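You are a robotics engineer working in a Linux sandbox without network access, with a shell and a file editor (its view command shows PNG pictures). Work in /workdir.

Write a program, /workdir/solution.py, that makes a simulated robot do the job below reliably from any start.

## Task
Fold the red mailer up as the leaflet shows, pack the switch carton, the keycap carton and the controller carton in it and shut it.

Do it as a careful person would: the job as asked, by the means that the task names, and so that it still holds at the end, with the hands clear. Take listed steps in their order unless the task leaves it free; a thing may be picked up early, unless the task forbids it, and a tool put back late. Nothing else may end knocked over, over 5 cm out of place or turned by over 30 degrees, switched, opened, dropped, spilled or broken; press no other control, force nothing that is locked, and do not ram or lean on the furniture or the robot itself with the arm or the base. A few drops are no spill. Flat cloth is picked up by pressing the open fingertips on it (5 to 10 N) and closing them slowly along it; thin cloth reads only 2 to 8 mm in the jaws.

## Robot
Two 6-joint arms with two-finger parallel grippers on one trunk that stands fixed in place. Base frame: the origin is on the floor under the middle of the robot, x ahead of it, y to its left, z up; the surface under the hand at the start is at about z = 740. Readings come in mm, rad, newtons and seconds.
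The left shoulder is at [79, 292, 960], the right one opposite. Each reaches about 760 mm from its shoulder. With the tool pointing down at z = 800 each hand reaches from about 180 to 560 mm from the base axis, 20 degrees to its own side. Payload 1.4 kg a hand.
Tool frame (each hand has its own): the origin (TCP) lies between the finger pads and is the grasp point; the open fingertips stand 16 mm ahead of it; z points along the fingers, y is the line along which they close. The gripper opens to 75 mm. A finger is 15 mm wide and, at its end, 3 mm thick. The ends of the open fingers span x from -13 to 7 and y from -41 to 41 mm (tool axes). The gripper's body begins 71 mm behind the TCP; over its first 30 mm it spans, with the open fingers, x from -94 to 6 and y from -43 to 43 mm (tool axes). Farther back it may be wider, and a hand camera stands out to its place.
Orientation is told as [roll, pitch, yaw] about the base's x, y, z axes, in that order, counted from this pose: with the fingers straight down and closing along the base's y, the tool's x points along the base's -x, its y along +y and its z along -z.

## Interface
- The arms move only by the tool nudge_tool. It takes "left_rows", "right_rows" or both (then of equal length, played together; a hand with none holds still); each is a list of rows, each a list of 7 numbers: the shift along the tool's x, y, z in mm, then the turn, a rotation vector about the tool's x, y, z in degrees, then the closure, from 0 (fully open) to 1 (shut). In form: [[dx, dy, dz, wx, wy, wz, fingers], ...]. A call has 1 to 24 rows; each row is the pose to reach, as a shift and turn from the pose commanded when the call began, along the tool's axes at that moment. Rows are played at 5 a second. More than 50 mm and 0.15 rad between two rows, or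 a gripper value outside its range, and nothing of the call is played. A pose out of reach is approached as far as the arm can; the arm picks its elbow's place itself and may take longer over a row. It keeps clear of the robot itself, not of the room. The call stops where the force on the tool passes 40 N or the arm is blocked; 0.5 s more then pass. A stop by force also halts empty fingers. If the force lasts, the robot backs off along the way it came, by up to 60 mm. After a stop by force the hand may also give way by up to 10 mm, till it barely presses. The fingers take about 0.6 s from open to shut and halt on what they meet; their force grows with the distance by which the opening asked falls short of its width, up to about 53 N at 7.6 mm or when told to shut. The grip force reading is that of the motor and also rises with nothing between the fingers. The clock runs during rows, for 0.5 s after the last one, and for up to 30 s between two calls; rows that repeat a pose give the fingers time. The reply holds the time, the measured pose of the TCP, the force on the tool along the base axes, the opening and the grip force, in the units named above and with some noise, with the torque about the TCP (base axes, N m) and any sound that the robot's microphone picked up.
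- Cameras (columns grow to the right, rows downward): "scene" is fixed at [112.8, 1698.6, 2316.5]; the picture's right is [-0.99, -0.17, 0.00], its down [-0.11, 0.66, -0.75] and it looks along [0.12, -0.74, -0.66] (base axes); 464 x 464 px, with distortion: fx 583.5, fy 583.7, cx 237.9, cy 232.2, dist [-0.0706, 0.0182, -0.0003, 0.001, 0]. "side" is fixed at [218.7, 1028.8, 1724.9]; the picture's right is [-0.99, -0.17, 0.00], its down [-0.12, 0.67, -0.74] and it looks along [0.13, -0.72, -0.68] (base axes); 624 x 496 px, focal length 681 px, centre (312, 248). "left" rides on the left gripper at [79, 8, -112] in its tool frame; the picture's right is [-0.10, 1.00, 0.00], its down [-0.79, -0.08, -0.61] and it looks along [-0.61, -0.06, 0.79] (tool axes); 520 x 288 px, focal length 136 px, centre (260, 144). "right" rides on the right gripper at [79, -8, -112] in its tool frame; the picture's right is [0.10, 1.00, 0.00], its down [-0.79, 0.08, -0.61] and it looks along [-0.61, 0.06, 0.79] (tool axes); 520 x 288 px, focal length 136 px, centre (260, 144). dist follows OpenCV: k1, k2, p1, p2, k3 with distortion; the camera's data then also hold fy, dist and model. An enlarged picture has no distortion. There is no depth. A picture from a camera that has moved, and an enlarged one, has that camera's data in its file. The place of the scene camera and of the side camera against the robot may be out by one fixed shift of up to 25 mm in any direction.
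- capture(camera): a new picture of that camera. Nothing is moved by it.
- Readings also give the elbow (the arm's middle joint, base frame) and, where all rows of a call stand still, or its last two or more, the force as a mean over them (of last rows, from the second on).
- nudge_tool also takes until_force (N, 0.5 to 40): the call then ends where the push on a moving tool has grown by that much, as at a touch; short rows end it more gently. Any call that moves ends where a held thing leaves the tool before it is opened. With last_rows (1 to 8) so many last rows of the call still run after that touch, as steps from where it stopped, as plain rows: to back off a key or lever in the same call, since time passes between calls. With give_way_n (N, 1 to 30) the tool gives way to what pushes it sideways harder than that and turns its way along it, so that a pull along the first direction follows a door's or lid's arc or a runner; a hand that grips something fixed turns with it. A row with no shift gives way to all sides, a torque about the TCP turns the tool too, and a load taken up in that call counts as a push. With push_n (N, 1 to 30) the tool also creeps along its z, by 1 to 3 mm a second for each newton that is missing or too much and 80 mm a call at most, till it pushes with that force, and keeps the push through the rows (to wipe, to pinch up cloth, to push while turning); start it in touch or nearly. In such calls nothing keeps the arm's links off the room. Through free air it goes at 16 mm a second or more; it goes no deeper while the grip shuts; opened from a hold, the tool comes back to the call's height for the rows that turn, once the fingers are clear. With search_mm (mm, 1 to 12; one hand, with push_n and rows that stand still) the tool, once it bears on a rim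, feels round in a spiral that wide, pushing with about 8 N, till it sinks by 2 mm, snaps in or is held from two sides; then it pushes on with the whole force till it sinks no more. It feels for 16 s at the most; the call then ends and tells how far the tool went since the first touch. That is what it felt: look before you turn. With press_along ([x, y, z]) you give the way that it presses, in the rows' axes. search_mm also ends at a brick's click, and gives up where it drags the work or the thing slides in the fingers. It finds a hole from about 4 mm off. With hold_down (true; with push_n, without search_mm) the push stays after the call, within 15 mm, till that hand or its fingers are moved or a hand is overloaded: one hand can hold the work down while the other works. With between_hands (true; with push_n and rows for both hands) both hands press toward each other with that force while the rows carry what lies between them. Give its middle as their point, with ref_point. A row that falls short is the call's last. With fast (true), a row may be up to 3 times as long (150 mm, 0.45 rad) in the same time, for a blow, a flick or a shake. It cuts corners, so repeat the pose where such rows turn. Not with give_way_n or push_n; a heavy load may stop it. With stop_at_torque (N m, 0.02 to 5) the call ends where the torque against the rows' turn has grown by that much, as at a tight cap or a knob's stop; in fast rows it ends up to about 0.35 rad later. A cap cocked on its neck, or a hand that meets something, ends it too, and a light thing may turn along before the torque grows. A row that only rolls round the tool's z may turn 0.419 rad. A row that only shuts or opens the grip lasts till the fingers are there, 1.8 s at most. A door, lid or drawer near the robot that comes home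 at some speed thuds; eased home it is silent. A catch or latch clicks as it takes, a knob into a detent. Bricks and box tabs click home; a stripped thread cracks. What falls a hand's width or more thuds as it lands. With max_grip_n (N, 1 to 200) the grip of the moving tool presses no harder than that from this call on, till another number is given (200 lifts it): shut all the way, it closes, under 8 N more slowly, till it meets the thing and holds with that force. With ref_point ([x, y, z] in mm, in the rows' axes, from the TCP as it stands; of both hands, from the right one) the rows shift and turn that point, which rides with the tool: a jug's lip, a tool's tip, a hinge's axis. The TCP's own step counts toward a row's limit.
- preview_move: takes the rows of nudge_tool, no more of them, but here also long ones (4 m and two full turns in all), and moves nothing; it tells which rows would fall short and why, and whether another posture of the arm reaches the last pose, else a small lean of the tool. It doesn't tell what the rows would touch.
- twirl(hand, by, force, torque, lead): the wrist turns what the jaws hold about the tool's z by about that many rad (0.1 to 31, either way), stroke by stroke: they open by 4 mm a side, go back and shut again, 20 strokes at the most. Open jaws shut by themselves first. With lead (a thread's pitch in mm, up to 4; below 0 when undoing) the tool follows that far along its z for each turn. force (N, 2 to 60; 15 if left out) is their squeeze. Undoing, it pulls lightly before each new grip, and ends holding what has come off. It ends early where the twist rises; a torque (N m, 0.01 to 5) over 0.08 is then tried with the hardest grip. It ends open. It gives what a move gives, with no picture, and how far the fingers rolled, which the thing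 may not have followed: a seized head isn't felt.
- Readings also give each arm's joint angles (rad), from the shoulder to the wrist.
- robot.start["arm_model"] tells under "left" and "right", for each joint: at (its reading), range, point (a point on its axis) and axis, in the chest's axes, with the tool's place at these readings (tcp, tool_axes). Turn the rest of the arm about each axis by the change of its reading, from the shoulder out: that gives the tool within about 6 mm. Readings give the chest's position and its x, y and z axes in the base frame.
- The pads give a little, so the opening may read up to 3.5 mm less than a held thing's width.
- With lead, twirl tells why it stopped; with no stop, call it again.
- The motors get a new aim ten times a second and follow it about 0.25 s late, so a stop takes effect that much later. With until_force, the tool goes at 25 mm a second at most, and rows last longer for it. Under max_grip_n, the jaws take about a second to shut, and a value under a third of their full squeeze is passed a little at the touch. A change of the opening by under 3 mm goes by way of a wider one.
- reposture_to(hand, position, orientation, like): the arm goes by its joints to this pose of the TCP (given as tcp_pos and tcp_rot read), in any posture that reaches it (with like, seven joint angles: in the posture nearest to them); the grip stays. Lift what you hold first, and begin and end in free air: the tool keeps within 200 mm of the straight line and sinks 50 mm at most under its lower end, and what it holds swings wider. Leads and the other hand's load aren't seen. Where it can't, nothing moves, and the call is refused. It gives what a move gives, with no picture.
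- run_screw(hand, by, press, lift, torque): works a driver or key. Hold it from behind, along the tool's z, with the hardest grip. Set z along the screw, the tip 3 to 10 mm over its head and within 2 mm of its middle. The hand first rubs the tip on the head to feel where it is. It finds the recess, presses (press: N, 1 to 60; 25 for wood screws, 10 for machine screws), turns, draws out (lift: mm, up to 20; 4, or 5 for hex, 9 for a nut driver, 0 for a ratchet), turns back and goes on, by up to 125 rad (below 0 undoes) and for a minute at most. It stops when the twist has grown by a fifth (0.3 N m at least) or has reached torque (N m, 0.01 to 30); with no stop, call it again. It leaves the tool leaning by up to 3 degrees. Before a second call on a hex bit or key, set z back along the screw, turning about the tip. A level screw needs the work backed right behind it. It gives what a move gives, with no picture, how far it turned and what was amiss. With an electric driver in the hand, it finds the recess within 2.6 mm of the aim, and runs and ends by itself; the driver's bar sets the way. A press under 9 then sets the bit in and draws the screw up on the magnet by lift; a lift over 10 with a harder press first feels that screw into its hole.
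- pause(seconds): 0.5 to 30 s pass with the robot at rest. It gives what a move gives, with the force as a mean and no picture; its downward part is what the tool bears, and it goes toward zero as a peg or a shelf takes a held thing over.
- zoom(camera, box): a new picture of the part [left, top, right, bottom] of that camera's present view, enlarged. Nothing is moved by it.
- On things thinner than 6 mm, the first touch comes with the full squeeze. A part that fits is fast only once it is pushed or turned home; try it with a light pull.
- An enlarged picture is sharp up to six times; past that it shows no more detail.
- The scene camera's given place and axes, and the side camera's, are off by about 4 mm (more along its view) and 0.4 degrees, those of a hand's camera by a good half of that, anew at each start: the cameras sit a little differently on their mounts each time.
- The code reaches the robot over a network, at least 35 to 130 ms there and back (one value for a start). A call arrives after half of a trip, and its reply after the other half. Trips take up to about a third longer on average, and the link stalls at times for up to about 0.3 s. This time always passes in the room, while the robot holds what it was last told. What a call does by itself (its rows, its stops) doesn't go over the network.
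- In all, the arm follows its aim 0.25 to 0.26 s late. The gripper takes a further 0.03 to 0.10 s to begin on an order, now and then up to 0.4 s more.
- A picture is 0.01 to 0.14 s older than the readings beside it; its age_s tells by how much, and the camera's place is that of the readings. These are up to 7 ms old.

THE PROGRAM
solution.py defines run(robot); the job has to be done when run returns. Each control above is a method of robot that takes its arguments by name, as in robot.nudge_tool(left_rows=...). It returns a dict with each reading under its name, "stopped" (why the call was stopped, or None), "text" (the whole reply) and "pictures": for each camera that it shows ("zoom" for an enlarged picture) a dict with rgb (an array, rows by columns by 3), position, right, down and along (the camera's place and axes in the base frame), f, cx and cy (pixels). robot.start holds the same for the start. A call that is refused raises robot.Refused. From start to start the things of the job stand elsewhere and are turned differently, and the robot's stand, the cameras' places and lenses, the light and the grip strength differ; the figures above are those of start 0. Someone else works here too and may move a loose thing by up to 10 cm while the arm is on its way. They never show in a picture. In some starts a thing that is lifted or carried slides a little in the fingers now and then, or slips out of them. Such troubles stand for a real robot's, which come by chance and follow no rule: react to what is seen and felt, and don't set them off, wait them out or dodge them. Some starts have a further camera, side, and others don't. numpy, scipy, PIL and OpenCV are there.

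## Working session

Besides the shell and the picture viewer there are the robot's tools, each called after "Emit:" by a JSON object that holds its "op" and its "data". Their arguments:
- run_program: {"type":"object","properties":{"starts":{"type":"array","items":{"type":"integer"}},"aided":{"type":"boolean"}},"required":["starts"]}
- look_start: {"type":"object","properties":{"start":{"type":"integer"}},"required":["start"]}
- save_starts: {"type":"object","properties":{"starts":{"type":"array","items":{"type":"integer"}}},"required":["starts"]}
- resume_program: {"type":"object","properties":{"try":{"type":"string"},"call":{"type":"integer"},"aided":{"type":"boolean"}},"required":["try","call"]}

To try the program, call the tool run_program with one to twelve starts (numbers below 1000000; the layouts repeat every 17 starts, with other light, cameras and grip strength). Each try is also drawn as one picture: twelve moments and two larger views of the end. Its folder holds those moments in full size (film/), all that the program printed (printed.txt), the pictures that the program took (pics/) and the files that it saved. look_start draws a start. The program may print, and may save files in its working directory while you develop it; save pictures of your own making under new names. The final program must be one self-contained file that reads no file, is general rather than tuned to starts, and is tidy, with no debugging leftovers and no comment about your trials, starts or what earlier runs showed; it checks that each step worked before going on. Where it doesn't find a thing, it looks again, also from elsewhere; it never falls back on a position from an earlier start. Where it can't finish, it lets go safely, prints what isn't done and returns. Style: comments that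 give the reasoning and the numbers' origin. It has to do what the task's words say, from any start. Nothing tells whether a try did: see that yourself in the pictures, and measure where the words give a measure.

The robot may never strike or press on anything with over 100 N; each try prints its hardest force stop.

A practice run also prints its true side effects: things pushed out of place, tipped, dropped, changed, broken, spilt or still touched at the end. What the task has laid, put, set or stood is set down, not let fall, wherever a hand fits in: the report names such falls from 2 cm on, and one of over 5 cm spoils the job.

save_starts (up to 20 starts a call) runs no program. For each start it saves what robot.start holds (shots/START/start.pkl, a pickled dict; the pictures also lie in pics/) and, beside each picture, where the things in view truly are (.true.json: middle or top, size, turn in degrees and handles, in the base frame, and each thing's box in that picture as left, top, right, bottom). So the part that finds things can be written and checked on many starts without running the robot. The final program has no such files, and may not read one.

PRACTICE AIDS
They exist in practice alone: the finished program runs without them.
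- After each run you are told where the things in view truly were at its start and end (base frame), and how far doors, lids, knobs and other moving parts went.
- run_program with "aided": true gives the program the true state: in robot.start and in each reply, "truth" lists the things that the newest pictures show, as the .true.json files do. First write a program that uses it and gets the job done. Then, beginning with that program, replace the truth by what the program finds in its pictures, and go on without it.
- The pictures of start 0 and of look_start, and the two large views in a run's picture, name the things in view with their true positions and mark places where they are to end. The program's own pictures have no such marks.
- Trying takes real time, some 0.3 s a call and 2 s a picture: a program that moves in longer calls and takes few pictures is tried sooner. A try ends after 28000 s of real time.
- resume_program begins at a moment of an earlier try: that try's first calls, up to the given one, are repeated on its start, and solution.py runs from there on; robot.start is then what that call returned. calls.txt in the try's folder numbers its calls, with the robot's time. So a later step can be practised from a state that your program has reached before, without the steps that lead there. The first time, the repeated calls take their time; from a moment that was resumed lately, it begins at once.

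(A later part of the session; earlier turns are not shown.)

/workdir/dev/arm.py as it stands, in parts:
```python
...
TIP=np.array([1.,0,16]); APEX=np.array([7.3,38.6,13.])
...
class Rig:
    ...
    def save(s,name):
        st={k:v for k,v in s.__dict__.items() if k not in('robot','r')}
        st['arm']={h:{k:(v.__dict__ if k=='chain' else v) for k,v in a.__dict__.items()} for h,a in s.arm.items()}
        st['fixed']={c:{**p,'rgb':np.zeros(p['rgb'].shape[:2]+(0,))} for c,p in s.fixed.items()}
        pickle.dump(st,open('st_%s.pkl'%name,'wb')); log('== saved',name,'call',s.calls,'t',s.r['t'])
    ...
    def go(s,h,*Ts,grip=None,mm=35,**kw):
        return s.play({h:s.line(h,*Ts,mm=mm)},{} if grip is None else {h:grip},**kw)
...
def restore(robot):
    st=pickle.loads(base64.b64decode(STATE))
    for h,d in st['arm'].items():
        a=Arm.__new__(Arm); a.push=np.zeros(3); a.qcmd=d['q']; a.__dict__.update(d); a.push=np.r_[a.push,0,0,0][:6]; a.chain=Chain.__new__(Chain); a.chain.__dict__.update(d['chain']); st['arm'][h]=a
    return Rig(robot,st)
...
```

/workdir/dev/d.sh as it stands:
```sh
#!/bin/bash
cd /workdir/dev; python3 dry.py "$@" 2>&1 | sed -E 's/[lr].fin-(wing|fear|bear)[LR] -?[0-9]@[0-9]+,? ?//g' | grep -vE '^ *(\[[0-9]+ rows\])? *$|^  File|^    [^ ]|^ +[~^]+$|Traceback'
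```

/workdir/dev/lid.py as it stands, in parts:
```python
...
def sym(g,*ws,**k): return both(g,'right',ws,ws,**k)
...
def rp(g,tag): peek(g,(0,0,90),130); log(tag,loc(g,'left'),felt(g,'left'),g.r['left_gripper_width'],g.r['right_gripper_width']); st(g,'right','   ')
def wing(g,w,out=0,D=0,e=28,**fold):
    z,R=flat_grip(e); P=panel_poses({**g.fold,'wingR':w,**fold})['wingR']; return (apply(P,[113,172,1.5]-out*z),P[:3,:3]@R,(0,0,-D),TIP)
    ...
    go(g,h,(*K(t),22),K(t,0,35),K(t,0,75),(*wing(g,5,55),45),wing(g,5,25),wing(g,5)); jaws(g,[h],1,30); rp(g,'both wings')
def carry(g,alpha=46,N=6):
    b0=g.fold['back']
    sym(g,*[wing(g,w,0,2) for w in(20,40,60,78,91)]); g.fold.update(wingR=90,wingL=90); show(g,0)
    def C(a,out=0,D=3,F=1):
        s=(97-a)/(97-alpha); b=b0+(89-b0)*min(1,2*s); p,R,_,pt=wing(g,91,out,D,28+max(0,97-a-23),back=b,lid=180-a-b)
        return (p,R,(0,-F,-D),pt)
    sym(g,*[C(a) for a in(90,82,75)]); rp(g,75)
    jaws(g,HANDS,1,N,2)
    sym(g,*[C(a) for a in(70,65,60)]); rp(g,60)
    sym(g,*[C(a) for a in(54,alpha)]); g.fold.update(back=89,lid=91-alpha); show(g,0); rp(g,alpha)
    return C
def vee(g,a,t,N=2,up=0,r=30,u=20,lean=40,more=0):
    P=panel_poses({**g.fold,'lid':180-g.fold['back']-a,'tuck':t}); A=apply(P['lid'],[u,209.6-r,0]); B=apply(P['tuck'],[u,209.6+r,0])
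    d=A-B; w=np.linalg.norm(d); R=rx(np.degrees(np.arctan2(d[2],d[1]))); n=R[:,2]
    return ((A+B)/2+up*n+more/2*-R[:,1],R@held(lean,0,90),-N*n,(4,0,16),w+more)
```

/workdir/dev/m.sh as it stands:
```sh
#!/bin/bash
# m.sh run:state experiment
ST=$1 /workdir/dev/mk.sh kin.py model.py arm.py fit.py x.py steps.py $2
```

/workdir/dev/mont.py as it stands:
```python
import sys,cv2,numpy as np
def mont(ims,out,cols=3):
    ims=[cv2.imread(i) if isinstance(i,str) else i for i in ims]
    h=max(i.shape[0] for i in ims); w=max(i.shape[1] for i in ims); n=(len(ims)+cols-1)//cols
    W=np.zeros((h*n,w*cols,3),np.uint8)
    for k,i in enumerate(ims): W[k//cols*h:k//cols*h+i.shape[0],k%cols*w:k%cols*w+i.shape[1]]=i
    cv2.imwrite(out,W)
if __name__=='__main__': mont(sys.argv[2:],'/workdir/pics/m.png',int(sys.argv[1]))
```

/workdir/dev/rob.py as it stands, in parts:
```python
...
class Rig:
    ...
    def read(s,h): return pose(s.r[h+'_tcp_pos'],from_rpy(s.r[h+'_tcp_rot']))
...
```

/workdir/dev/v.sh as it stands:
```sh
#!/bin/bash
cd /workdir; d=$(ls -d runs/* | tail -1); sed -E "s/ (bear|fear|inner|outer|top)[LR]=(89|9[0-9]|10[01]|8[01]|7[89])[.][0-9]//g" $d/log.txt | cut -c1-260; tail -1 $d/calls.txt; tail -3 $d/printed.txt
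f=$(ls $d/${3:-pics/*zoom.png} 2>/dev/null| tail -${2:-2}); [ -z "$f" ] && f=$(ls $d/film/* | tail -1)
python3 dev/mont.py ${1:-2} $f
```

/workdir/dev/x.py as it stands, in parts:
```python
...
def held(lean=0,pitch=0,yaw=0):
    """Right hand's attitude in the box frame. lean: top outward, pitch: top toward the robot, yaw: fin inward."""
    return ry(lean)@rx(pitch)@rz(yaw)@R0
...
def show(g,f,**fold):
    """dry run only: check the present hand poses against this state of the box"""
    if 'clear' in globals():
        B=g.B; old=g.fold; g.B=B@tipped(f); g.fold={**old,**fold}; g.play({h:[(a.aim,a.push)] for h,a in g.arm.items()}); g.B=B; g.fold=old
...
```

Emit:
{"op": "resume_program", "data": {"try": "064_start3", "call": 252, "aided": true}}

```text
start 3: the program ran to its end; ended at 544 s after 17 calls; force stops 0; side effects: spares box flap is still touched; spares box right dust is still touched; picture: runs/065_start3/film.png
truly, at the start (base frame, mm): red mailer middle [313.0, 25.0, 741.0], turned -89.0 degrees; switch carton middle [493.0, 246.0, 749.0], turned -125.0 degrees; red mailer inside top [317.0, 25.0, 743.0], turned -89.0 degrees; keycap carton middle [352.0, -318.0, 748.0], turned -103.0 degrees; controller carton middle [471.0, -212.0, 748.0], turned -173.0 degrees; red mailer right inner wall middle [317.0, -161.0, 741.0], turned to -0.0 degrees (shut 90.0, open 0.0); red mailer right wall top middle [316.0, -130.0, 741.0], turned to -0.0 degrees (shut 90.0, open 0.0); red mailer right outer wall middle [316.0, -97.0, 741.0], turned to -0.0 degrees (shut 90.0, open 0.0); red mailer right back ear middle [394.0, -85.0, 741.0], turned to 0.0 degrees (shut 90.0, open 0.0); red mailer right front ear middle [236.0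, -89.0, 741.0], turned to -0.0 degrees (shut 90.0, open 0.0); red mailer left front ear middle [231.0, 135.0, 741.0], turned to -0.0 degrees (shut 90.0, open 0.0); red mailer front wall middle [232.0, 23.0, 741.0], turned to 0.0 degrees (shut 90.0, open 0.0); red mailer right lid wing middle [475.0, -74.0, 741.0], turned to 0.0 degrees (shut 90.0, open 0.0); red mailer left outer wall middle [309.0, 147.0, 741.0], turned to -0.0 degrees (shut 90.0, open 0.0); red mailer left wall top middle [309.0, 180.0, 741.0], turned to -0.0 degrees (shut 90.0, open 0.0); red mailer left inner wall middle [308.0, 211.0, 741.0], turned to -0.0 degrees (shut 90.0, open 0.0)
truly, at the end (base frame, mm): red mailer middle [443.0, -36.0, 742.0], turned -105.0 degrees; switch carton middle [425.0, 371.0, 749.0], turned 180.0 degrees; red mailer inside top [447.0, -37.0, 743.0], turned -105.0 degrees; keycap carton middle [367.0, -370.0, 748.0], turned -180.0 degrees; controller carton middle [479.0, -371.0, 748.0], turned -180.0 degrees; red mailer right lid wing middle [425.0, -118.0, 828.0], turned to 86.4 degrees (shut 90.0, open 0.0); red mailer right wall top middle [420.0, -123.0, 800.0], turned to 80.4 degrees (shut 90.0, open 0.0); red mailer right front ear middle [392.0, -116.0, 769.0], turned to 89.4 degrees (shut 90.0, open 0.0); red mailer right inner wall middle [420.0, -120.0, 772.0], turned to 98.8 degrees (shut 90.0, open 0.0); red mailer right outer wall middle [419.0, -127.0, 771.0], turned to 89.5 degrees (shut 90.0, open 0.0); red mailer tuck flap middle [412.0, -28.0, 886.0], turned to 40.8 degrees (shut 90.0, open 0.0); red mailer left lid wing middle [469.0, 43.0, 828.0], turned to 86.5 degrees (shut 90.0, open 0.0); red mailer lid middle [464.0, -42.0, 840.0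], turned to 34.4 degrees (shut 90.0, open 0.0); red mailer front wall middle [394.0, -23.0, 770.0], turned to 91.0 degrees (shut 90.0, open 0.0); red mailer left wall top middle [468.0, 51.0, 800.0], turned to 78.6 degrees (shut 90.0, open 0.0); red mailer back wall middle [492.0, -50.0, 771.0], turned to 91.3 degrees (shut 90.0, open 0.0)
truly, parts that move: red mailer right inner wall turns from 90 (shut) to 0 (open) degrees: -0 at the start, -0 to 98.8 on the way, 98.8 at the end; red mailer right wall top turns from 90 (shut) to 0 (open) degrees: -0 at the start, -0 to 80.5 on the way, 80.4 at the end; red mailer right outer wall turns from 90 (shut) to 0 (open) degrees: -0 at the start, -0 to 89.6 on the way, 89.5 at the end; red mailer right back ear turns from 90 (shut) to 0 (open) degrees: 0 at the start, 0 to 0 on the way, 0 at the end; red mailer right front ear turns from 90 (shut) to 0 (open) degrees: -0 at the start, -0 to 89.5 on the way, 89.4 at the end; red mailer left front ear turns from 90 (shut) to 0 (open) degrees: -0 at the start, -0 to -0 on the way, -0 at the end; red mailer front wall turns from 90 (shut) to 0 (open) degrees: 0 at the start, 0 to 91 on the way, 91 at the end; red mailer right lid wing turns from 90 (shut) to 0 (open) degrees: 0 at the start, 0 to 90.4 on the way, 86.4 at the end
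```

```bash
cd /workdir; dev/v.sh 3 6
```

```text
75 [81.7, 6.1, 110.5] [-0.0, 0.2, -3.1] 2.3 2.3
    [83.3, 5.6, 107.2] F [0.1, -0.9, -2.0] wingL=91.4 lid=15.2 wingR=89.7 tuck=49.6 | 428 -5 741 y-94 t0
60 [80.8, -5.5, 99.1] [0.1, -0.2, -3.4] 2.5 2.6
    [83.6, -6.6, 95.3] F [-0.1, -0.5, -2.8] front=91.0 wingL=91.7 lid=24.2 wingR=89.5 tuck=49.6 | 428 -5 741 y-94 t0
46 [79.9, -11.4, 89.4] [-0.2, 0.6, -4.8] 3.2 2.7
    [82.4, -12.3, 85.8] F [-0.4, 0.1, -3.9] front=91.0 wingL=92.6 lid=31.7 wingR=90.3 tuck=39.4 | 428 -5 741 y-94 t0
== saved carried call 260 t 532.9
left off [80.8, -71.3, 96.1] [-0.0, 0.1, 0.1] 14.2 2.1
    [81.9, -12.4, 86.1] F [-0.4, 0.2, -4.4] front=91.0 wingL=86.0 lid=32.1 wingR=90.4 tuck=39.0 | 428 -5 742 y-94 t0
== saved one call 263 t 535.9
vee [43.3, -10.6, 155.8] [-10.0, -2.0, -13.6] 55.0 2.6
    [104.1, -12.9, 84.3] F [-3.8, 1.8, -6.4] back=91.3 front=91.0 wingL=86.2 lid=33.2 wingR=87.1 tuck=41.8 | 440 -30 741 y-103 t0
72 [42.7, -11.0, 149.5] [-10.4, 0.5, -16.4] 50.5 2.4
    [104.1, -12.9, 84.3] F [-3.8, 1.8, -6.4] back=91.3 front=91.0 wingL=86.2 lid=33.3 wingR=87.0 tuck=41.6 | 440 -30 741 y-103 t0
95 [39.6, -7.8, 144.6] [-10.8, 3.9, -17.7] 43.3 2.8
    [108.9, -12.4, 83.3] F [-4.4, 0.8, -5.9] back=91.3 front=91.0 wingL=86.5 lid=34.4 wingR=86.4 tuck=40.8 | 443 -36 742 y-105 t0
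== saved vee call 269 t 543.8
269 544.0 s zoom
```

View /workdir/pics/m.png

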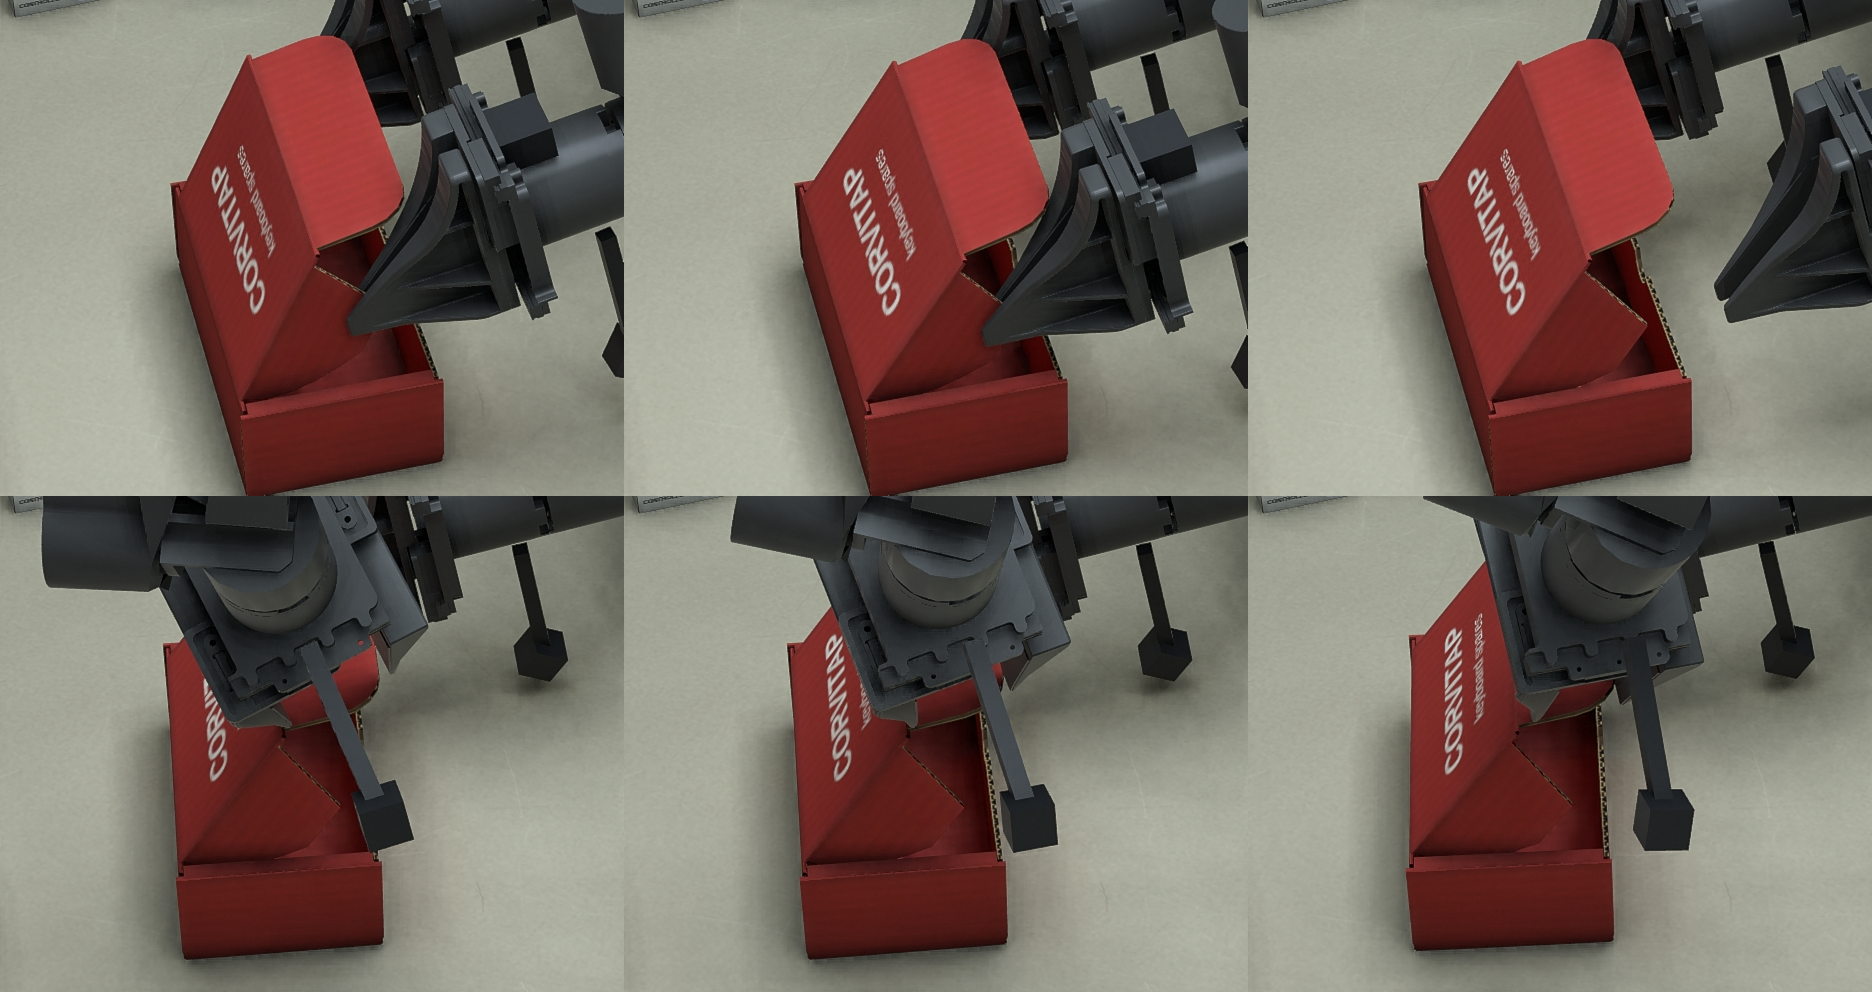

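```bash
cd /workdir/dev; python3 - <<'E'
s=open('lid.py').read()
s=s.replace("def carry(g,alpha=46,N=6)","def carry(g,alpha=54,N=6)").replace("    sym(g,*[C(a) for a in(70,65,60)]); rp(g,60)\n    sym(g,*[C(a) for a in(54,alpha)])","    sym(g,*[C(a) for a in(70,65,60,alpha)])").replace("r=30,u=20,lean=40","r=35,u=15,lean=55")
open('lid.py','w').write(s)
E
cat > e27.py <<'E'
def run(robot):
    g=restore(robot); C=carry(g); g.save('carried'); h='left'; g.fold['lid']=31
    go(g,h,(*C(54,0,0,0),14),C(54,25,0,0),C(54,60,0,0)); 
    go(g,h,((170,-70,150),held(45,35,50),O,TIP,66),vee(g,60,80,0,45,more=14),vee(g,60,50,0,18,more=4),vee(g,60,50,0,6),vee(g,60,50,0)); rp(g,'vee')
    go(g,'right',(*C(54,0,0,0),14),C(54,25,0,0),C(54,70,0,0),((200,-70,130),held(20,60,20)),max_grip_n=200); rp(g,'alone'); g.save('alone')
    go(g,h,vee(g,53,52,2),vee(g,46,56,2.5)); rp(g,46)
    for t in(76,96,116):
        go(g,h,vee(g,45,t-10,2.5),vee(g,44,t,2.5)); rp(g,t)
    g.fold['lid']=47; show(g,0,tuck=116); g.save('vee')
E
./d.sh 64:tuck side.py lid.py e27.py
```

```text
   [1 rows] l.fin-tuck 0@0, r.fin-tuck 0@0, 
save carried t+ 9.4
   [22 rows] l.j4 -1@19
   [9 rows] CMD r.cam-shelf 8@7, CMD r.wrist-shoulder 75@8, CMD r.fore-shoulder 67@8
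save alone t+ 17.900000000000002
   [4 rows] l.fin-tuck -1@3, l.fin-lid -1@3
   [4 rows] l.fin-lid -1@3, l.fin-tuck -1@1
   [3 rows] l.fin-lid -1@2, l.fin-tuck -1@2
   [3 rows] l.fin-lid -1@0, l.fin-tuck -1@0, l.rail-tuck 6@2
   [1 rows] CMD r.cam-shelf 8@0, CMD r.wrist-shoulder 75@0, CMD r.fore-shoulder 67@0
save vee t+ 23.400000000000006
```

```bash
cd /workdir/dev; sed -i 's/r=35,u=15,lean=55/r=37,r1=27,u=15,lean=58/; s/\[u,209.6-r,0\]/[u,209.6-r1,0]/' lid.py; sed -i 's/C(54,70,0,0),((200,-70,130),held(20,60,20))/C(54,55,0,0),((150,-60,130),held(10,55,10)),((190,-70,110),held(10,20,25))/' e27.py; ./d.sh 64:tuck side.py lid.py e27.py
```

```text
   [1 rows] l.fin-tuck 0@0, r.fin-tuck 0@0, 
save carried t+ 9.4
save alone t+ 18.900000000000002
   [4 rows] l.fin-lid -1@3, l.fin-tuck -1@1
   [4 rows] l.fin-lid -1@0, l.fin-tuck -1@0
   [3 rows] l.fin-lid -1@0, l.fin-tuck -1@0
   [3 rows] l.fin-lid -1@2, l.fin-tuck -1@1, l.rail-tuck 7@2
   [1 rows] l.fin-lid 2@0
save vee t+ 24.400000000000006
```

```bash
cd /workdir/dev; ./m.sh 64:tuck "side.py lid.py e27.py"
```

```text
(no output)
```

Emit:
{"op": "resume_program", "data": {"try": "064_start3", "call": 252, "aided": true}}

```text
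start 3: the program ran to its end; ended at 549 s after 19 calls; force stops 0; side effects: spares box lid is still touched; spares box flap is still touched; picture: runs/066_start3/film.png
truly, at the start (base frame, mm): red mailer middle [313.0, 25.0, 741.0], turned -89.0 degrees; switch carton middle [493.0, 246.0, 749.0], turned -125.0 degrees; red mailer inside top [317.0, 25.0, 743.0], turned -89.0 degrees; keycap carton middle [352.0, -318.0, 748.0], turned -103.0 degrees; controller carton middle [471.0, -212.0, 748.0], turned -173.0 degrees; red mailer right inner wall middle [317.0, -161.0, 741.0], turned to -0.0 degrees (shut 90.0, open 0.0); red mailer right wall top middle [316.0, -130.0, 741.0], turned to -0.0 degrees (shut 90.0, open 0.0); red mailer right outer wall middle [316.0, -97.0, 741.0], turned to -0.0 degrees (shut 90.0, open 0.0); red mailer right back ear middle [394.0, -85.0, 741.0], turned to 0.0 degrees (shut 90.0, open 0.0); red mailer right front ear middle [236.0, -89.0, 741.0], turned to -0.0 degrees (shut 90.0, open 0.0); red mailer left front ear middle [231.0, 135.0, 741.0], turned to -0.0 degrees (shut 90.0, open 0.0); red mailer front wall middle [232.0, 23.0, 741.0], turned to 0.0 degrees (shut 90.0, open 0.0); red mailer right lid wing middle [475.0, -74.0, 741.0], turned to 0.0 degrees (shut 90.0, open 0.0); red mailer left outer wall middle [309.0, 147.0, 741.0], turned to -0.0 degrees (shut 90.0, open 0.0); red mailer left wall top middle [309.0, 180.0, 741.0], turned to -0.0 degrees (shut 90.0, open 0.0); red mailer left inner wall middle [308.0, 211.0, 741.0], turned to -0.0 degrees (shut 90.0, open 0.0)
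truly, at the end (base frame, mm): red mailer middle [411.0, 1.0, 741.0], turned -93.0 degrees; switch carton middle [425.0, 371.0, 749.0], turned 180.0 degrees; red mailer inside top [415.0, 0.0, 743.0], turned -93.0 degrees; keycap carton middle [367.0, -370.0, 748.0], turned -180.0 degrees; controller carton middle [479.0, -371.0, 748.0], turned -180.0 degrees; red mailer tuck flap middle [412.0, 1.0, 865.0], turned to 139.7 degrees (shut 90.0, open 0.0); red mailer lid middle [439.0, -1.0, 845.0], turned to 24.2 degrees (shut 90.0, open 0.0); red mailer left lid wing middle [425.0, 85.0, 836.0], turned to 81.1 degrees (shut 90.0, open 0.0); red mailer left wall top middle [416.0, 91.0, 800.0], turned to 79.5 degrees (shut 90.0, open 0.0); red mailer back wall middle [462.0, -2.0, 771.0], turned to 91.3 degrees (shut 90.0, open 0.0); red mailer front wall middle [360.0, 3.0, 770.0], turned to 91.0 degrees (shut 90.0, open 0.0); red mailer left inner wall middle [415.0, 87.0, 773.0], turned to 99.7 degrees (shut 90.0, open 0.0); red mailer right lid wing middle [416.0, -85.0, 836.0], turned to 81.1 degrees (shut 90.0, open 0.0); red mailer left outer wall middle [416.0, 94.0, 771.0], turned to 89.6 degrees (shut 90.0, open 0.0); red mailer left back ear middle [444.0, 89.0, 769.0], turned to 89.5 degrees (shut 90.0, open 0.0); red mailer right wall top middle [406.0, -89.0, 800.0], turned to 80.5 degrees (shut 90.0, open 0.0)
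truly, parts that move: red mailer right inner wall turns from 90 (shut) to 0 (open) degrees: -0 at the start, -0 to 98.7 on the way, 98.7 at the end; red mailer right wall top turns from 90 (shut) to 0 (open) degrees: -0 at the start, -0 to 80.5 on the way, 80.5 at the end; red mailer right outer wall turns from 90 (shut) to 0 (open) degrees: -0 at the start, -0 to 89.6 on the way, 89.6 at the end; red mailer right back ear turns from 90 (shut) to 0 (open) degrees: 0 at the start, 0 to 89.5 on the way, 89.5 at the end; red mailer right front ear turns from 90 (shut) to 0 (open) degrees: -0 at the start, -0 to 89.5 on the way, 89.5 at the end; red mailer left front ear turns from 90 (shut) to 0 (open) degrees: -0 at the start, -0 to -0 on the way, -0 at the end; red mailer front wall turns from 90 (shut) to 0 (open) degrees: 0 at the start, 0 to 91 on the way, 91 at the end; red mailer right lid wing turns from 90 (shut) to 0 (open) degrees: 0 at the start, 0 to 89.8 on the way, 81.1 at the end
```

```bash
cd /workdir; dev/v.sh 3 6
```

```text
75 [80.6, 4.1, 110.7] [0.1, 1.6, -4.3] 2.3 2.3
    [83.1, 3.5, 106.9] F [-0.1, 0.4, -2.8] wingL=91.4 lid=15.1 wingR=89.7 | 428 -5 741 y-94 t0
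54 [80.7, -8.8, 95.4] [-0.2, 0.8, -4.3] 2.7 2.9
    [82.5, -9.5, 92.1] F [-0.2, 0.0, -3.6] wingL=92.1 lid=27.3 wingR=89.8 | 428 -5 741 y-94 t0
== saved carried call 258 t 532.2
vee [11.5, -6.9, 146.7] [0.1, -0.2, -0.9] 59.8 2.9
    [82.5, -9.5, 92.1] F [-0.2, 0.0, -3.6] back=91.3 front=91.0 wingL=84.8 lid=27.5 wingR=89.6 tuck=47.8 | 428 -5 741 y-94 t0
alone [11.5, -7.1, 146.3] [0.1, -0.2, -0.8] 59.8 14.5
    [190.1, -70.9, 108.8] F [0.3, -0.2, 0.8] back=91.3 front=91.0 wingL=81.2 lid=24.5 wingR=81.2 tuck=54.7 | 425 -1 742 y-94 t0
== saved alone call 263 t 542.7
46 [11.3, -19.2, 131.9] [-1.0, -0.7, -4.6] 57.1 14.5
    [190.1, -70.9, 108.8] F [0.3, -0.2, 0.8] back=91.3 front=91.0 wingL=81.5 lid=25.6 wingR=81.5 tuck=85.6 | 417 0 741 y-93 t0
76 [11.5, -21.0, 122.4] [-1.2, 0.3, -4.6] 51.8 14.5
    [190.1, -70.9, 108.8] F [0.3, -0.2, 0.8] back=91.3 front=91.0 wingL=81.6 lid=25.7 wingR=81.6 tuck=105.8 | 413 0 741 y-93 t0
96 [10.7, -18.1, 114.9] [-0.2, 0.6, -3.4] 45.1 14.5
    [190.1, -70.9, 108.8] F [0.3, -0.2, 0.8] back=91.3 front=91.0 wingL=81.5 lid=25.5 wingR=81.5 tuck=123.5 | 412 0 741 y-93 t0
116 [11.6, -11.3, 112.1] [-0.3, 1.1, -3.1] 37.3 14.5
    [189.8, -70.2, 109.4] F [0.2, -0.1, 0.5] back=91.3 front=91.0 wingL=81.1 lid=24.2 wingR=81.1 tuck=139.7 | 411 1 741 y-93 t0
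== saved vee call 271 t 548.7
271 548.9 s zoom
```

View /workdir/pics/m.png

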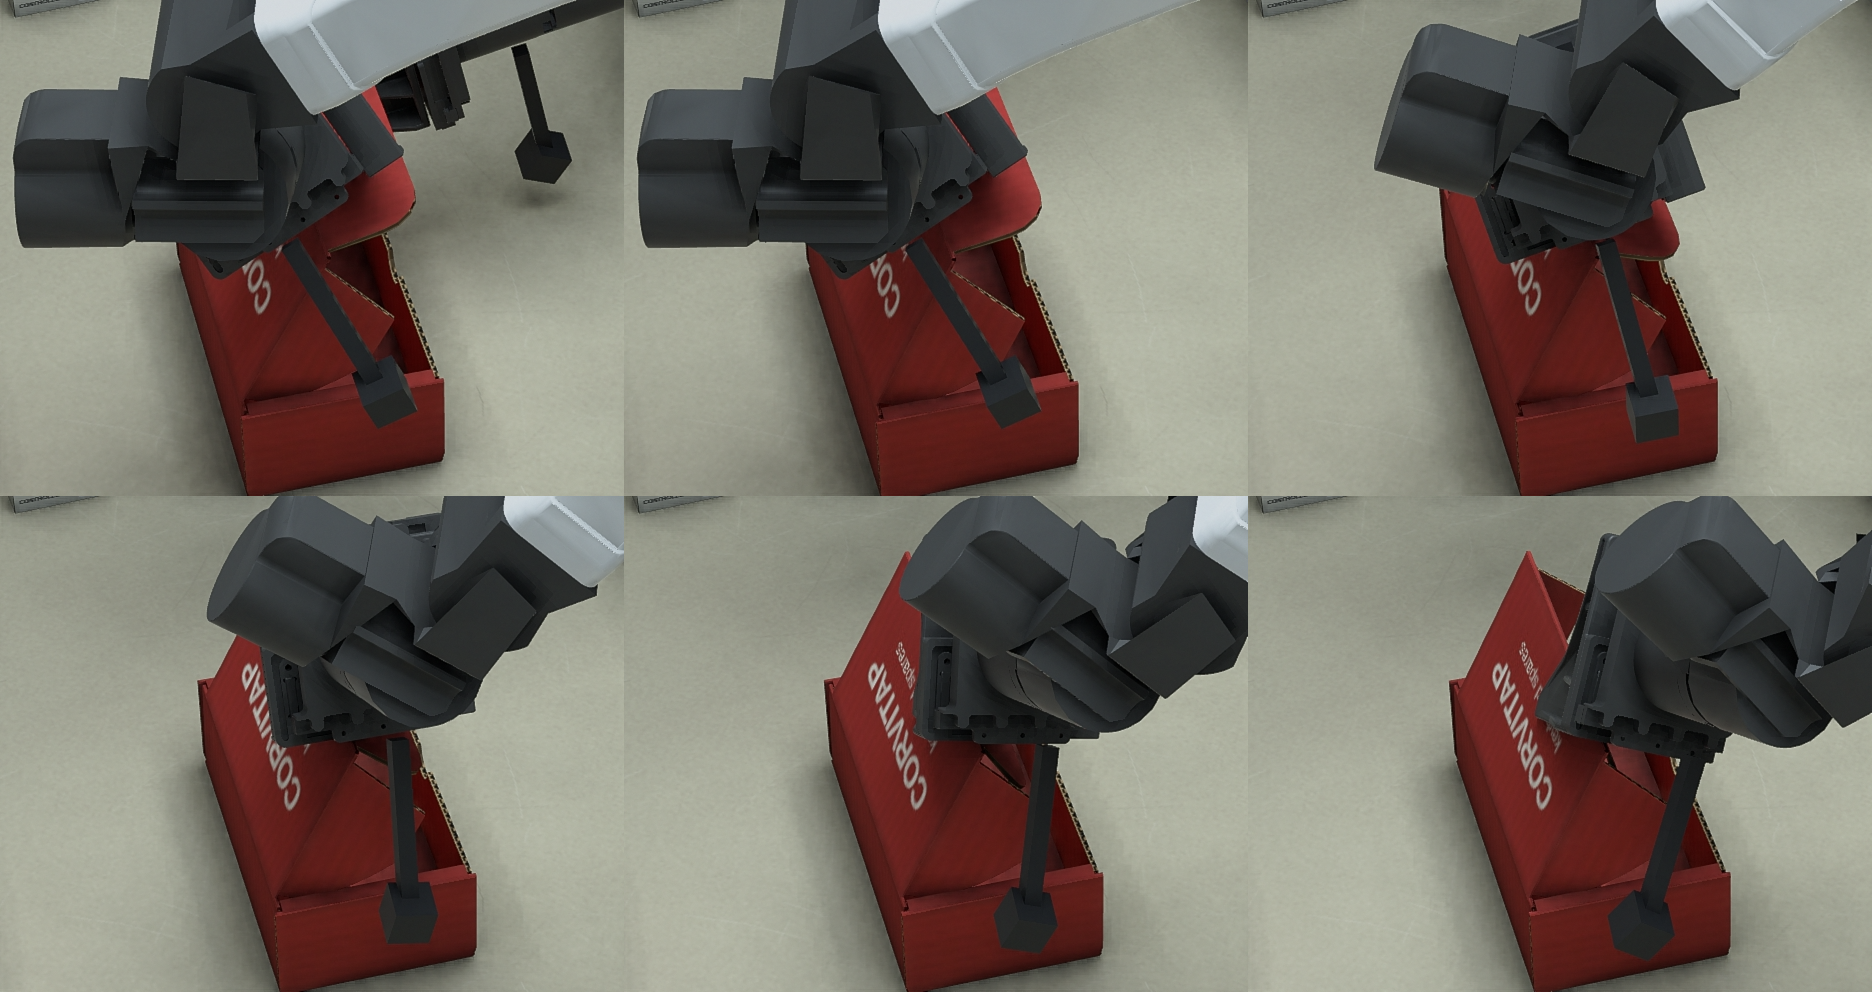

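```bash
cd /workdir/dev; cat >> lid.py <<'E'
def ridge(g,a,D,up=0,t=55):
    p,R,_,pt,w=vee(g,a,t,0,0,r=18,r1=12,lean=np.interp(a,[35,60],[40,58]))
    return (p+[0,0,up],R,(0,0,-D),pt,w)
E
cat > e27.py <<'E'
def run(robot):
    g=restore(robot); g.fold.update(back=90,lid=28); h='left'
    def C(out):
        p,R,_,pt=wing(g,91,out,0,48,back=89,lid=37); return (p,R,O,pt)
    go(g,h,(*C(0),14),C(25),C(60)); 
    go(g,h,((170,-70,150),held(45,35,50),O,TIP,28),ridge(g,55,0,45,80),ridge(g,60,0,18),ridge(g,60,0,6),ridge(g,60,1),ridge(g,60,3)); rp(g,'ridge')
    go(g,'right',(*C(0),14),C(25),C(55),((150,-60,130),held(10,55,10)),((190,-70,110),held(10,20,25)),max_grip_n=200); rp(g,'alone'); g.save('alone')
    go(g,h,ridge(g,58,7),ridge(g,54,7),ridge(g,50,6)); rp(g,50)
    go(g,h,ridge(g,44,5),ridge(g,38,4),ridge(g,34,4)); rp(g,34); g.save('down')
    V=lambda a,t,N=2.5,**k:vee(g,a,t,N,lean=40,**k)
    go(g,h,ridge(g,36,0,10),V(39,55,0,up=14),V(39,55,0,up=5)); rp(g,'wide')
    go(g,h,V(39,55,1),V(39,65),V(39,80),V(39,95)); rp(g,95)
    go(g,h,V(39,105),V(39,114)); rp(g,114); g.save('vee')
    go(g,h,V(35,114,3),V(31,114,3),V(27,114,3),V(22,112,3)); rp(g,22); g.save('in')
E
./d.sh 66:carried side.py lid.py e27.py; ./m.sh 66:carried "side.py lid.py e27.py"
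```

```text
   [4 rows] l.fin-tuck 3@1
   [24 rows] l.fin-lid 3@22
   [15 rows] r.fin-tuck 3@1
save alone t+ 10.100000000000001
   [3 rows] l.fin-lid -1@1, l.fin-tuck -1@2
   [5 rows] l.fin-lid -1@0, l.fin-tuck -1@3
save down t+ 12.700000000000001
   [6 rows] l.fin-tuck -1@2, l.fin-lid -1@5
   [7 rows] l.fin-lid -1@1, l.fin-tuck -1@1, l.rail-tuck 7@6
   [4 rows] l.fin-tuck -1@1, l.rail-tuck 4@3
save vee t+ 17.600000000000005
   [4 rows] l.fin-tuck -1@0, l.rail-tuck 2@2
save in t+ 18.900000000000006
```

Emit:
{"op": "resume_program", "data": {"try": "066_start3", "call": 258, "aided": true}}

```text
start 3: the program ran to its end; ended at 555 s after 17 calls; force stops 0; side effects: spares box lid is still touched; spares box flap is still touched; picture: runs/067_start3/film.png
truly, at the start (base frame, mm): red mailer middle [313.0, 25.0, 741.0], turned -89.0 degrees; switch carton middle [493.0, 246.0, 749.0], turned -125.0 degrees; red mailer inside top [317.0, 25.0, 743.0], turned -89.0 degrees; keycap carton middle [352.0, -318.0, 748.0], turned -103.0 degrees; controller carton middle [471.0, -212.0, 748.0], turned -173.0 degrees; red mailer right inner wall middle [317.0, -161.0, 741.0], turned to -0.0 degrees (shut 90.0, open 0.0); red mailer right wall top middle [316.0, -130.0, 741.0], turned to -0.0 degrees (shut 90.0, open 0.0); red mailer right outer wall middle [316.0, -97.0, 741.0], turned to -0.0 degrees (shut 90.0, open 0.0); red mailer right back ear middle [394.0, -85.0, 741.0], turned to 0.0 degrees (shut 90.0, open 0.0); red mailer right front ear middle [236.0, -89.0, 741.0], turned to -0.0 degrees (shut 90.0, open 0.0); red mailer left front ear middle [231.0, 135.0, 741.0], turned to -0.0 degrees (shut 90.0, open 0.0); red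 mailer front wall middle [232.0, 23.0, 741.0], turned to 0.0 degrees (shut 90.0, open 0.0); red mailer right lid wing middle [475.0, -74.0, 741.0], turned to 0.0 degrees (shut 90.0, open 0.0); red mailer left outer wall middle [309.0, 147.0, 741.0], turned to -0.0 degrees (shut 90.0, open 0.0); red mailer left wall top middle [309.0, 180.0, 741.0], turned to -0.0 degrees (shut 90.0, open 0.0); red mailer left inner wall middle [308.0, 211.0, 741.0], turned to -0.0 degrees (shut 90.0, open 0.0)
truly, at the end (base frame, mm): red mailer middle [462.0, -4.0, 741.0], turned -94.0 degrees; switch carton middle [425.0, 371.0, 749.0], turned 180.0 degrees; keycap carton middle [367.0, -370.0, 748.0], turned -180.0 degrees; controller carton middle [479.0, -371.0, 748.0], turned -180.0 degrees; red mailer tuck flap middle [401.0, 0.0, 808.0], turned to 66.6 degrees (shut 90.0, open 0.0); red mailer front wall middle [412.0, 0.0, 770.0], turned to 91.0 degrees (shut 90.0, open 0.0); red mailer lid middle [465.0, -4.0, 814.0], turned to 72.0 degrees (shut 90.0, open 0.0); red mailer left lid wing middle [464.0, 79.0, 794.0], turned to 88.5 degrees (shut 90.0, open 0.0); red mailer left wall top middle [468.0, 86.0, 800.0], turned to 78.6 degrees (shut 90.0, open 0.0); red mailer left inner wall middle [468.0, 82.0, 773.0], turned to 100.6 degrees (shut 90.0, open 0.0); red mailer left outer wall middle [469.0, 89.0, 771.0], turned to 89.6 degrees (shut 90.0, open 0.0); red mailer right lid wing middle [453.0, -86.0, 794.0], turned to 88.5 degrees (shut 90.0, open 0.0); red mailer left back ear middle [497.0, 84.0, 769.0], turned to 89.5 degrees (shut 90.0, open 0.0); red mailer right wall top middle [456.0, -94.0, 800.0], turned to 80.5 degrees (shut 90.0, open 0.0); red mailer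 back wall middle [513.0, -7.0, 771.0], turned to 91.3 degrees (shut 90.0, open 0.0); red mailer right inner wall middle [457.0, -90.0, 772.0], turned to 98.7 degrees (shut 90.0, open 0.0)
truly, parts that move: red mailer right inner wall turns from 90 (shut) to 0 (open) degrees: -0 at the start, -0 to 98.7 on the way, 98.7 at the end; red mailer right wall top turns from 90 (shut) to 0 (open) degrees: -0 at the start, -0 to 80.5 on the way, 80.5 at the end; red mailer right outer wall turns from 90 (shut) to 0 (open) degrees: -0 at the start, -0 to 89.6 on the way, 89.6 at the end; red mailer right back ear turns from 90 (shut) to 0 (open) degrees: 0 at the start, 0 to 89.5 on the way, 89.5 at the end; red mailer right front ear turns from 90 (shut) to 0 (open) degrees: -0 at the start, -0 to -0 on the way, -0 at the end; red mailer left front ear turns from 90 (shut) to 0 (open) degrees: -0 at the start, -0 to -0 on the way, -0 at the end; red mailer front wall turns from 90 (shut) to 0 (open) degrees: 0 at the start, 0 to 91 on the way, 91 at the end; red mailer right lid wing turns from 90 (shut) to 0 (open) degrees: 0 at the start, 0 to 89.8 on the way, 88.5 at the end
```

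```bash
cd /workdir; dev/v.sh 3 6
```

```text
ridge [11.9, 1.5, 149.0] [0.3, -0.7, -3.7] 28.5 2.8
    [83.2, -10.1, 91.3] F [-0.2, 0.3, -3.6] back=91.3 front=91.0 wingL=84.9 lid=27.7 wingR=89.6 tuck=47.1 | 428 -5 741 y-94 t0
alone [12.6, 1.8, 148.2] [0.1, -0.7, -3.6] 28.5 13.9
    [190.0, -70.0, 109.1] F [0.0, -0.3, 0.8] back=91.3 front=91.0 wingL=84.7 lid=27.2 wingR=84.5 tuck=52.5 | 427 -2 741 y-93 t0
== saved alone call 263 t 543.8
50 [15.4, -21.1, 123.3] [1.1, 0.4, -3.2] 28.1 13.9
    [189.9, -70.1, 109.1] F [0.0, -0.3, 0.8] back=91.3 front=91.0 wingL=87.8 lid=45.6 wingR=87.7 tuck=64.4 | 427 -2 741 y-93 t0
34 [15.1, -37.4, 107.2] [0.3, -0.1, -2.6] 28.1 13.9
    [189.9, -70.1, 109.1] F [0.0, -0.3, 0.8] back=91.3 front=91.0 wingL=88.1 lid=57.8 wingR=88.1 tuck=59.9 | 427 -2 741 y-93 t0
== saved down call 267 t 547.0
wide [11.4, -31.5, 121.3] [-0.2, 0.1, -1.2] 58.0 13.9
    [189.8, -69.7, 109.4] F [0.0, -0.3, 0.7] back=91.3 front=91.0 wingL=87.7 lid=44.3 wingR=87.7 tuck=59.4 | 426 -2 742 y-92 t0
95 [13.0, -28.0, 100.6] [-0.4, 1.2, -2.5] 46.6 13.9
    [189.8, -69.7, 109.4] F [0.0, -0.3, 0.7] back=91.3 front=91.0 wingL=88.1 lid=56.7 wingR=88.1 tuck=72.0 | 443 -3 741 y-93 t0
114 [13.9, -21.5, 97.4] [0.0, 1.1, -1.8] 37.6 13.9
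    [189.8, -69.7, 109.4] F [0.0, -0.3, 0.7] back=91.3 front=91.0 wingL=88.2 lid=61.3 wingR=88.2 tuck=69.4 | 455 -4 741 y-94 t0
== saved vee call 273 t 552.9
22 [14.8, -26.0, 77.4] [0.5, 0.3, -0.9] 39.6 13.9
    [189.8, -69.7, 109.4] F [0.0, -0.3, 0.7] back=91.3 front=91.0 wingL=88.5 lid=72.0 wingR=88.5 tuck=66.7 | 462 -4 741 y-94 t0
== saved in call 275 t 555.0
275 555.1 s zoom
```

View /workdir/pics/m.png

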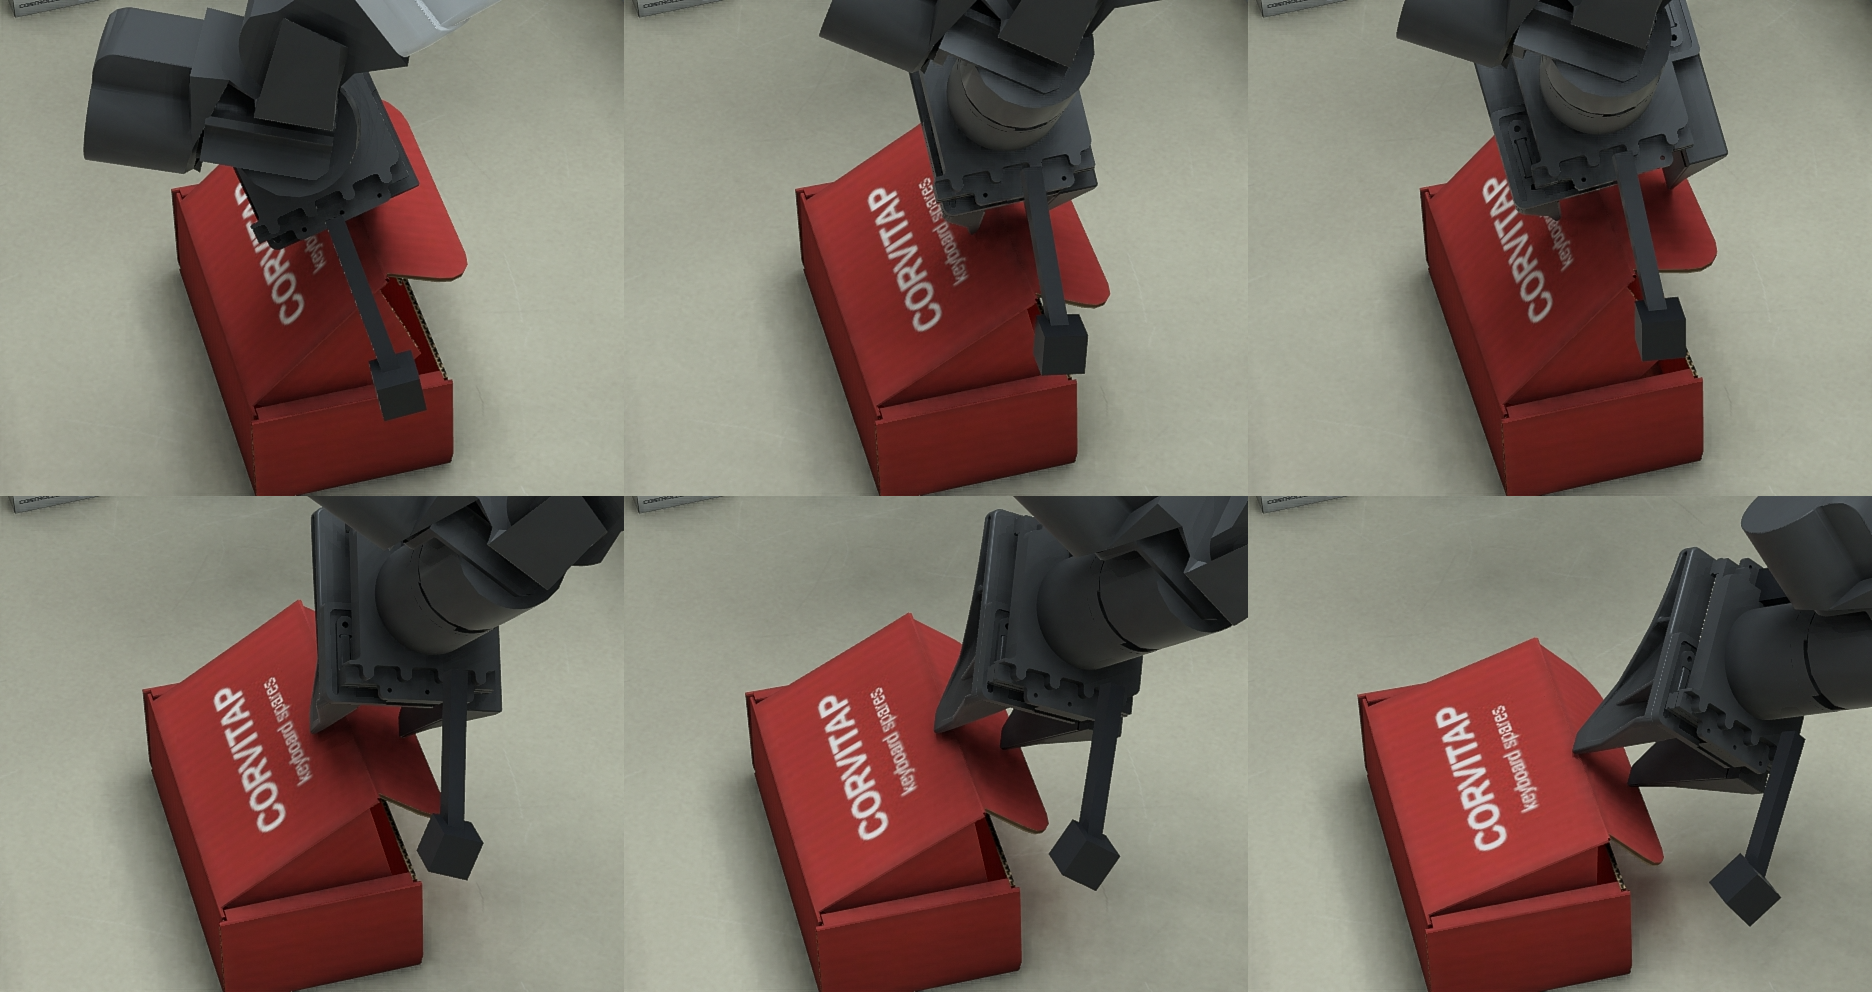

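```bash
cd /workdir/dev; cat > e27.py <<'E'
def run(robot):
    g=restore(robot); g.fold.update(back=90,lid=28); h='left'
    def C(out):
        p,R,_,pt=wing(g,91,out,0,48,back=89,lid=37); return (p,R,O,pt)
    def V(a,t,D=0,up=0,more=0):
        p,R,_,pt,w=vee(g,a,t,0,0,r=33,r1=np.interp(t,[50,110],[25,31]),lean=np.interp(t/2-a,[-30,10],[58,40]),more=more)
        return (p+[0,0,up],R,(0,0,-D),pt,w)
    go(g,h,(*C(0),14),C(25),C(60)); 
    go(g,h,((170,-70,150),held(45,35,50),O,TIP,60),V(55,80,0,45,14),V(60,50,0,18),V(60,50,0,6),V(60,50,1),V(60,54,2.5)); rp(g,'vee')
    go(g,'right',(*C(0),14),C(25),C(55),((150,-60,130),held(10,55,10)),((190,-70,110),held(10,20,25)),max_grip_n=200); rp(g,'alone'); g.save('alone')
    go(g,h,V(61,65,3),V(61,78,3),V(61,90,3)); rp(g,90)
    go(g,h,V(61,104,3),V(61,118,3)); rp(g,118); g.save('vee')
    go(g,h,V(59,118,7),V(55,118,7),V(51,118,5)); rp(g,50)
    go(g,h,V(45,118,3),V(38,118,3),V(32,118,3)); rp(g,32)
    go(g,h,V(27,116,3),V(22,112,3)); rp(g,22); g.save('in')
E
./d.sh 66:carried side.py lid.py e27.py; ./m.sh 66:carried "side.py lid.py e27.py"
```

```text
   [4 rows] l.fin-tuck 3@1
   [24 rows] l.fin-tuck 2@23
   [15 rows] r.fin-tuck 3@1
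save alone t+ 10.100000000000001
   [5 rows] l.fin-tuck -1@4
   [4 rows] l.fin-tuck -1@3
save vee t+ 12.900000000000002
   [3 rows] l.fin-lid -1@2, l.fin-tuck -1@0
   [5 rows] l.fin-lid -1@0, l.fin-tuck -1@3, l.rail-tuck 2@4
   [2 rows] l.fin-tuck -1@0, l.rail-tuck -1@1
save in t+ 16.400000000000002
```

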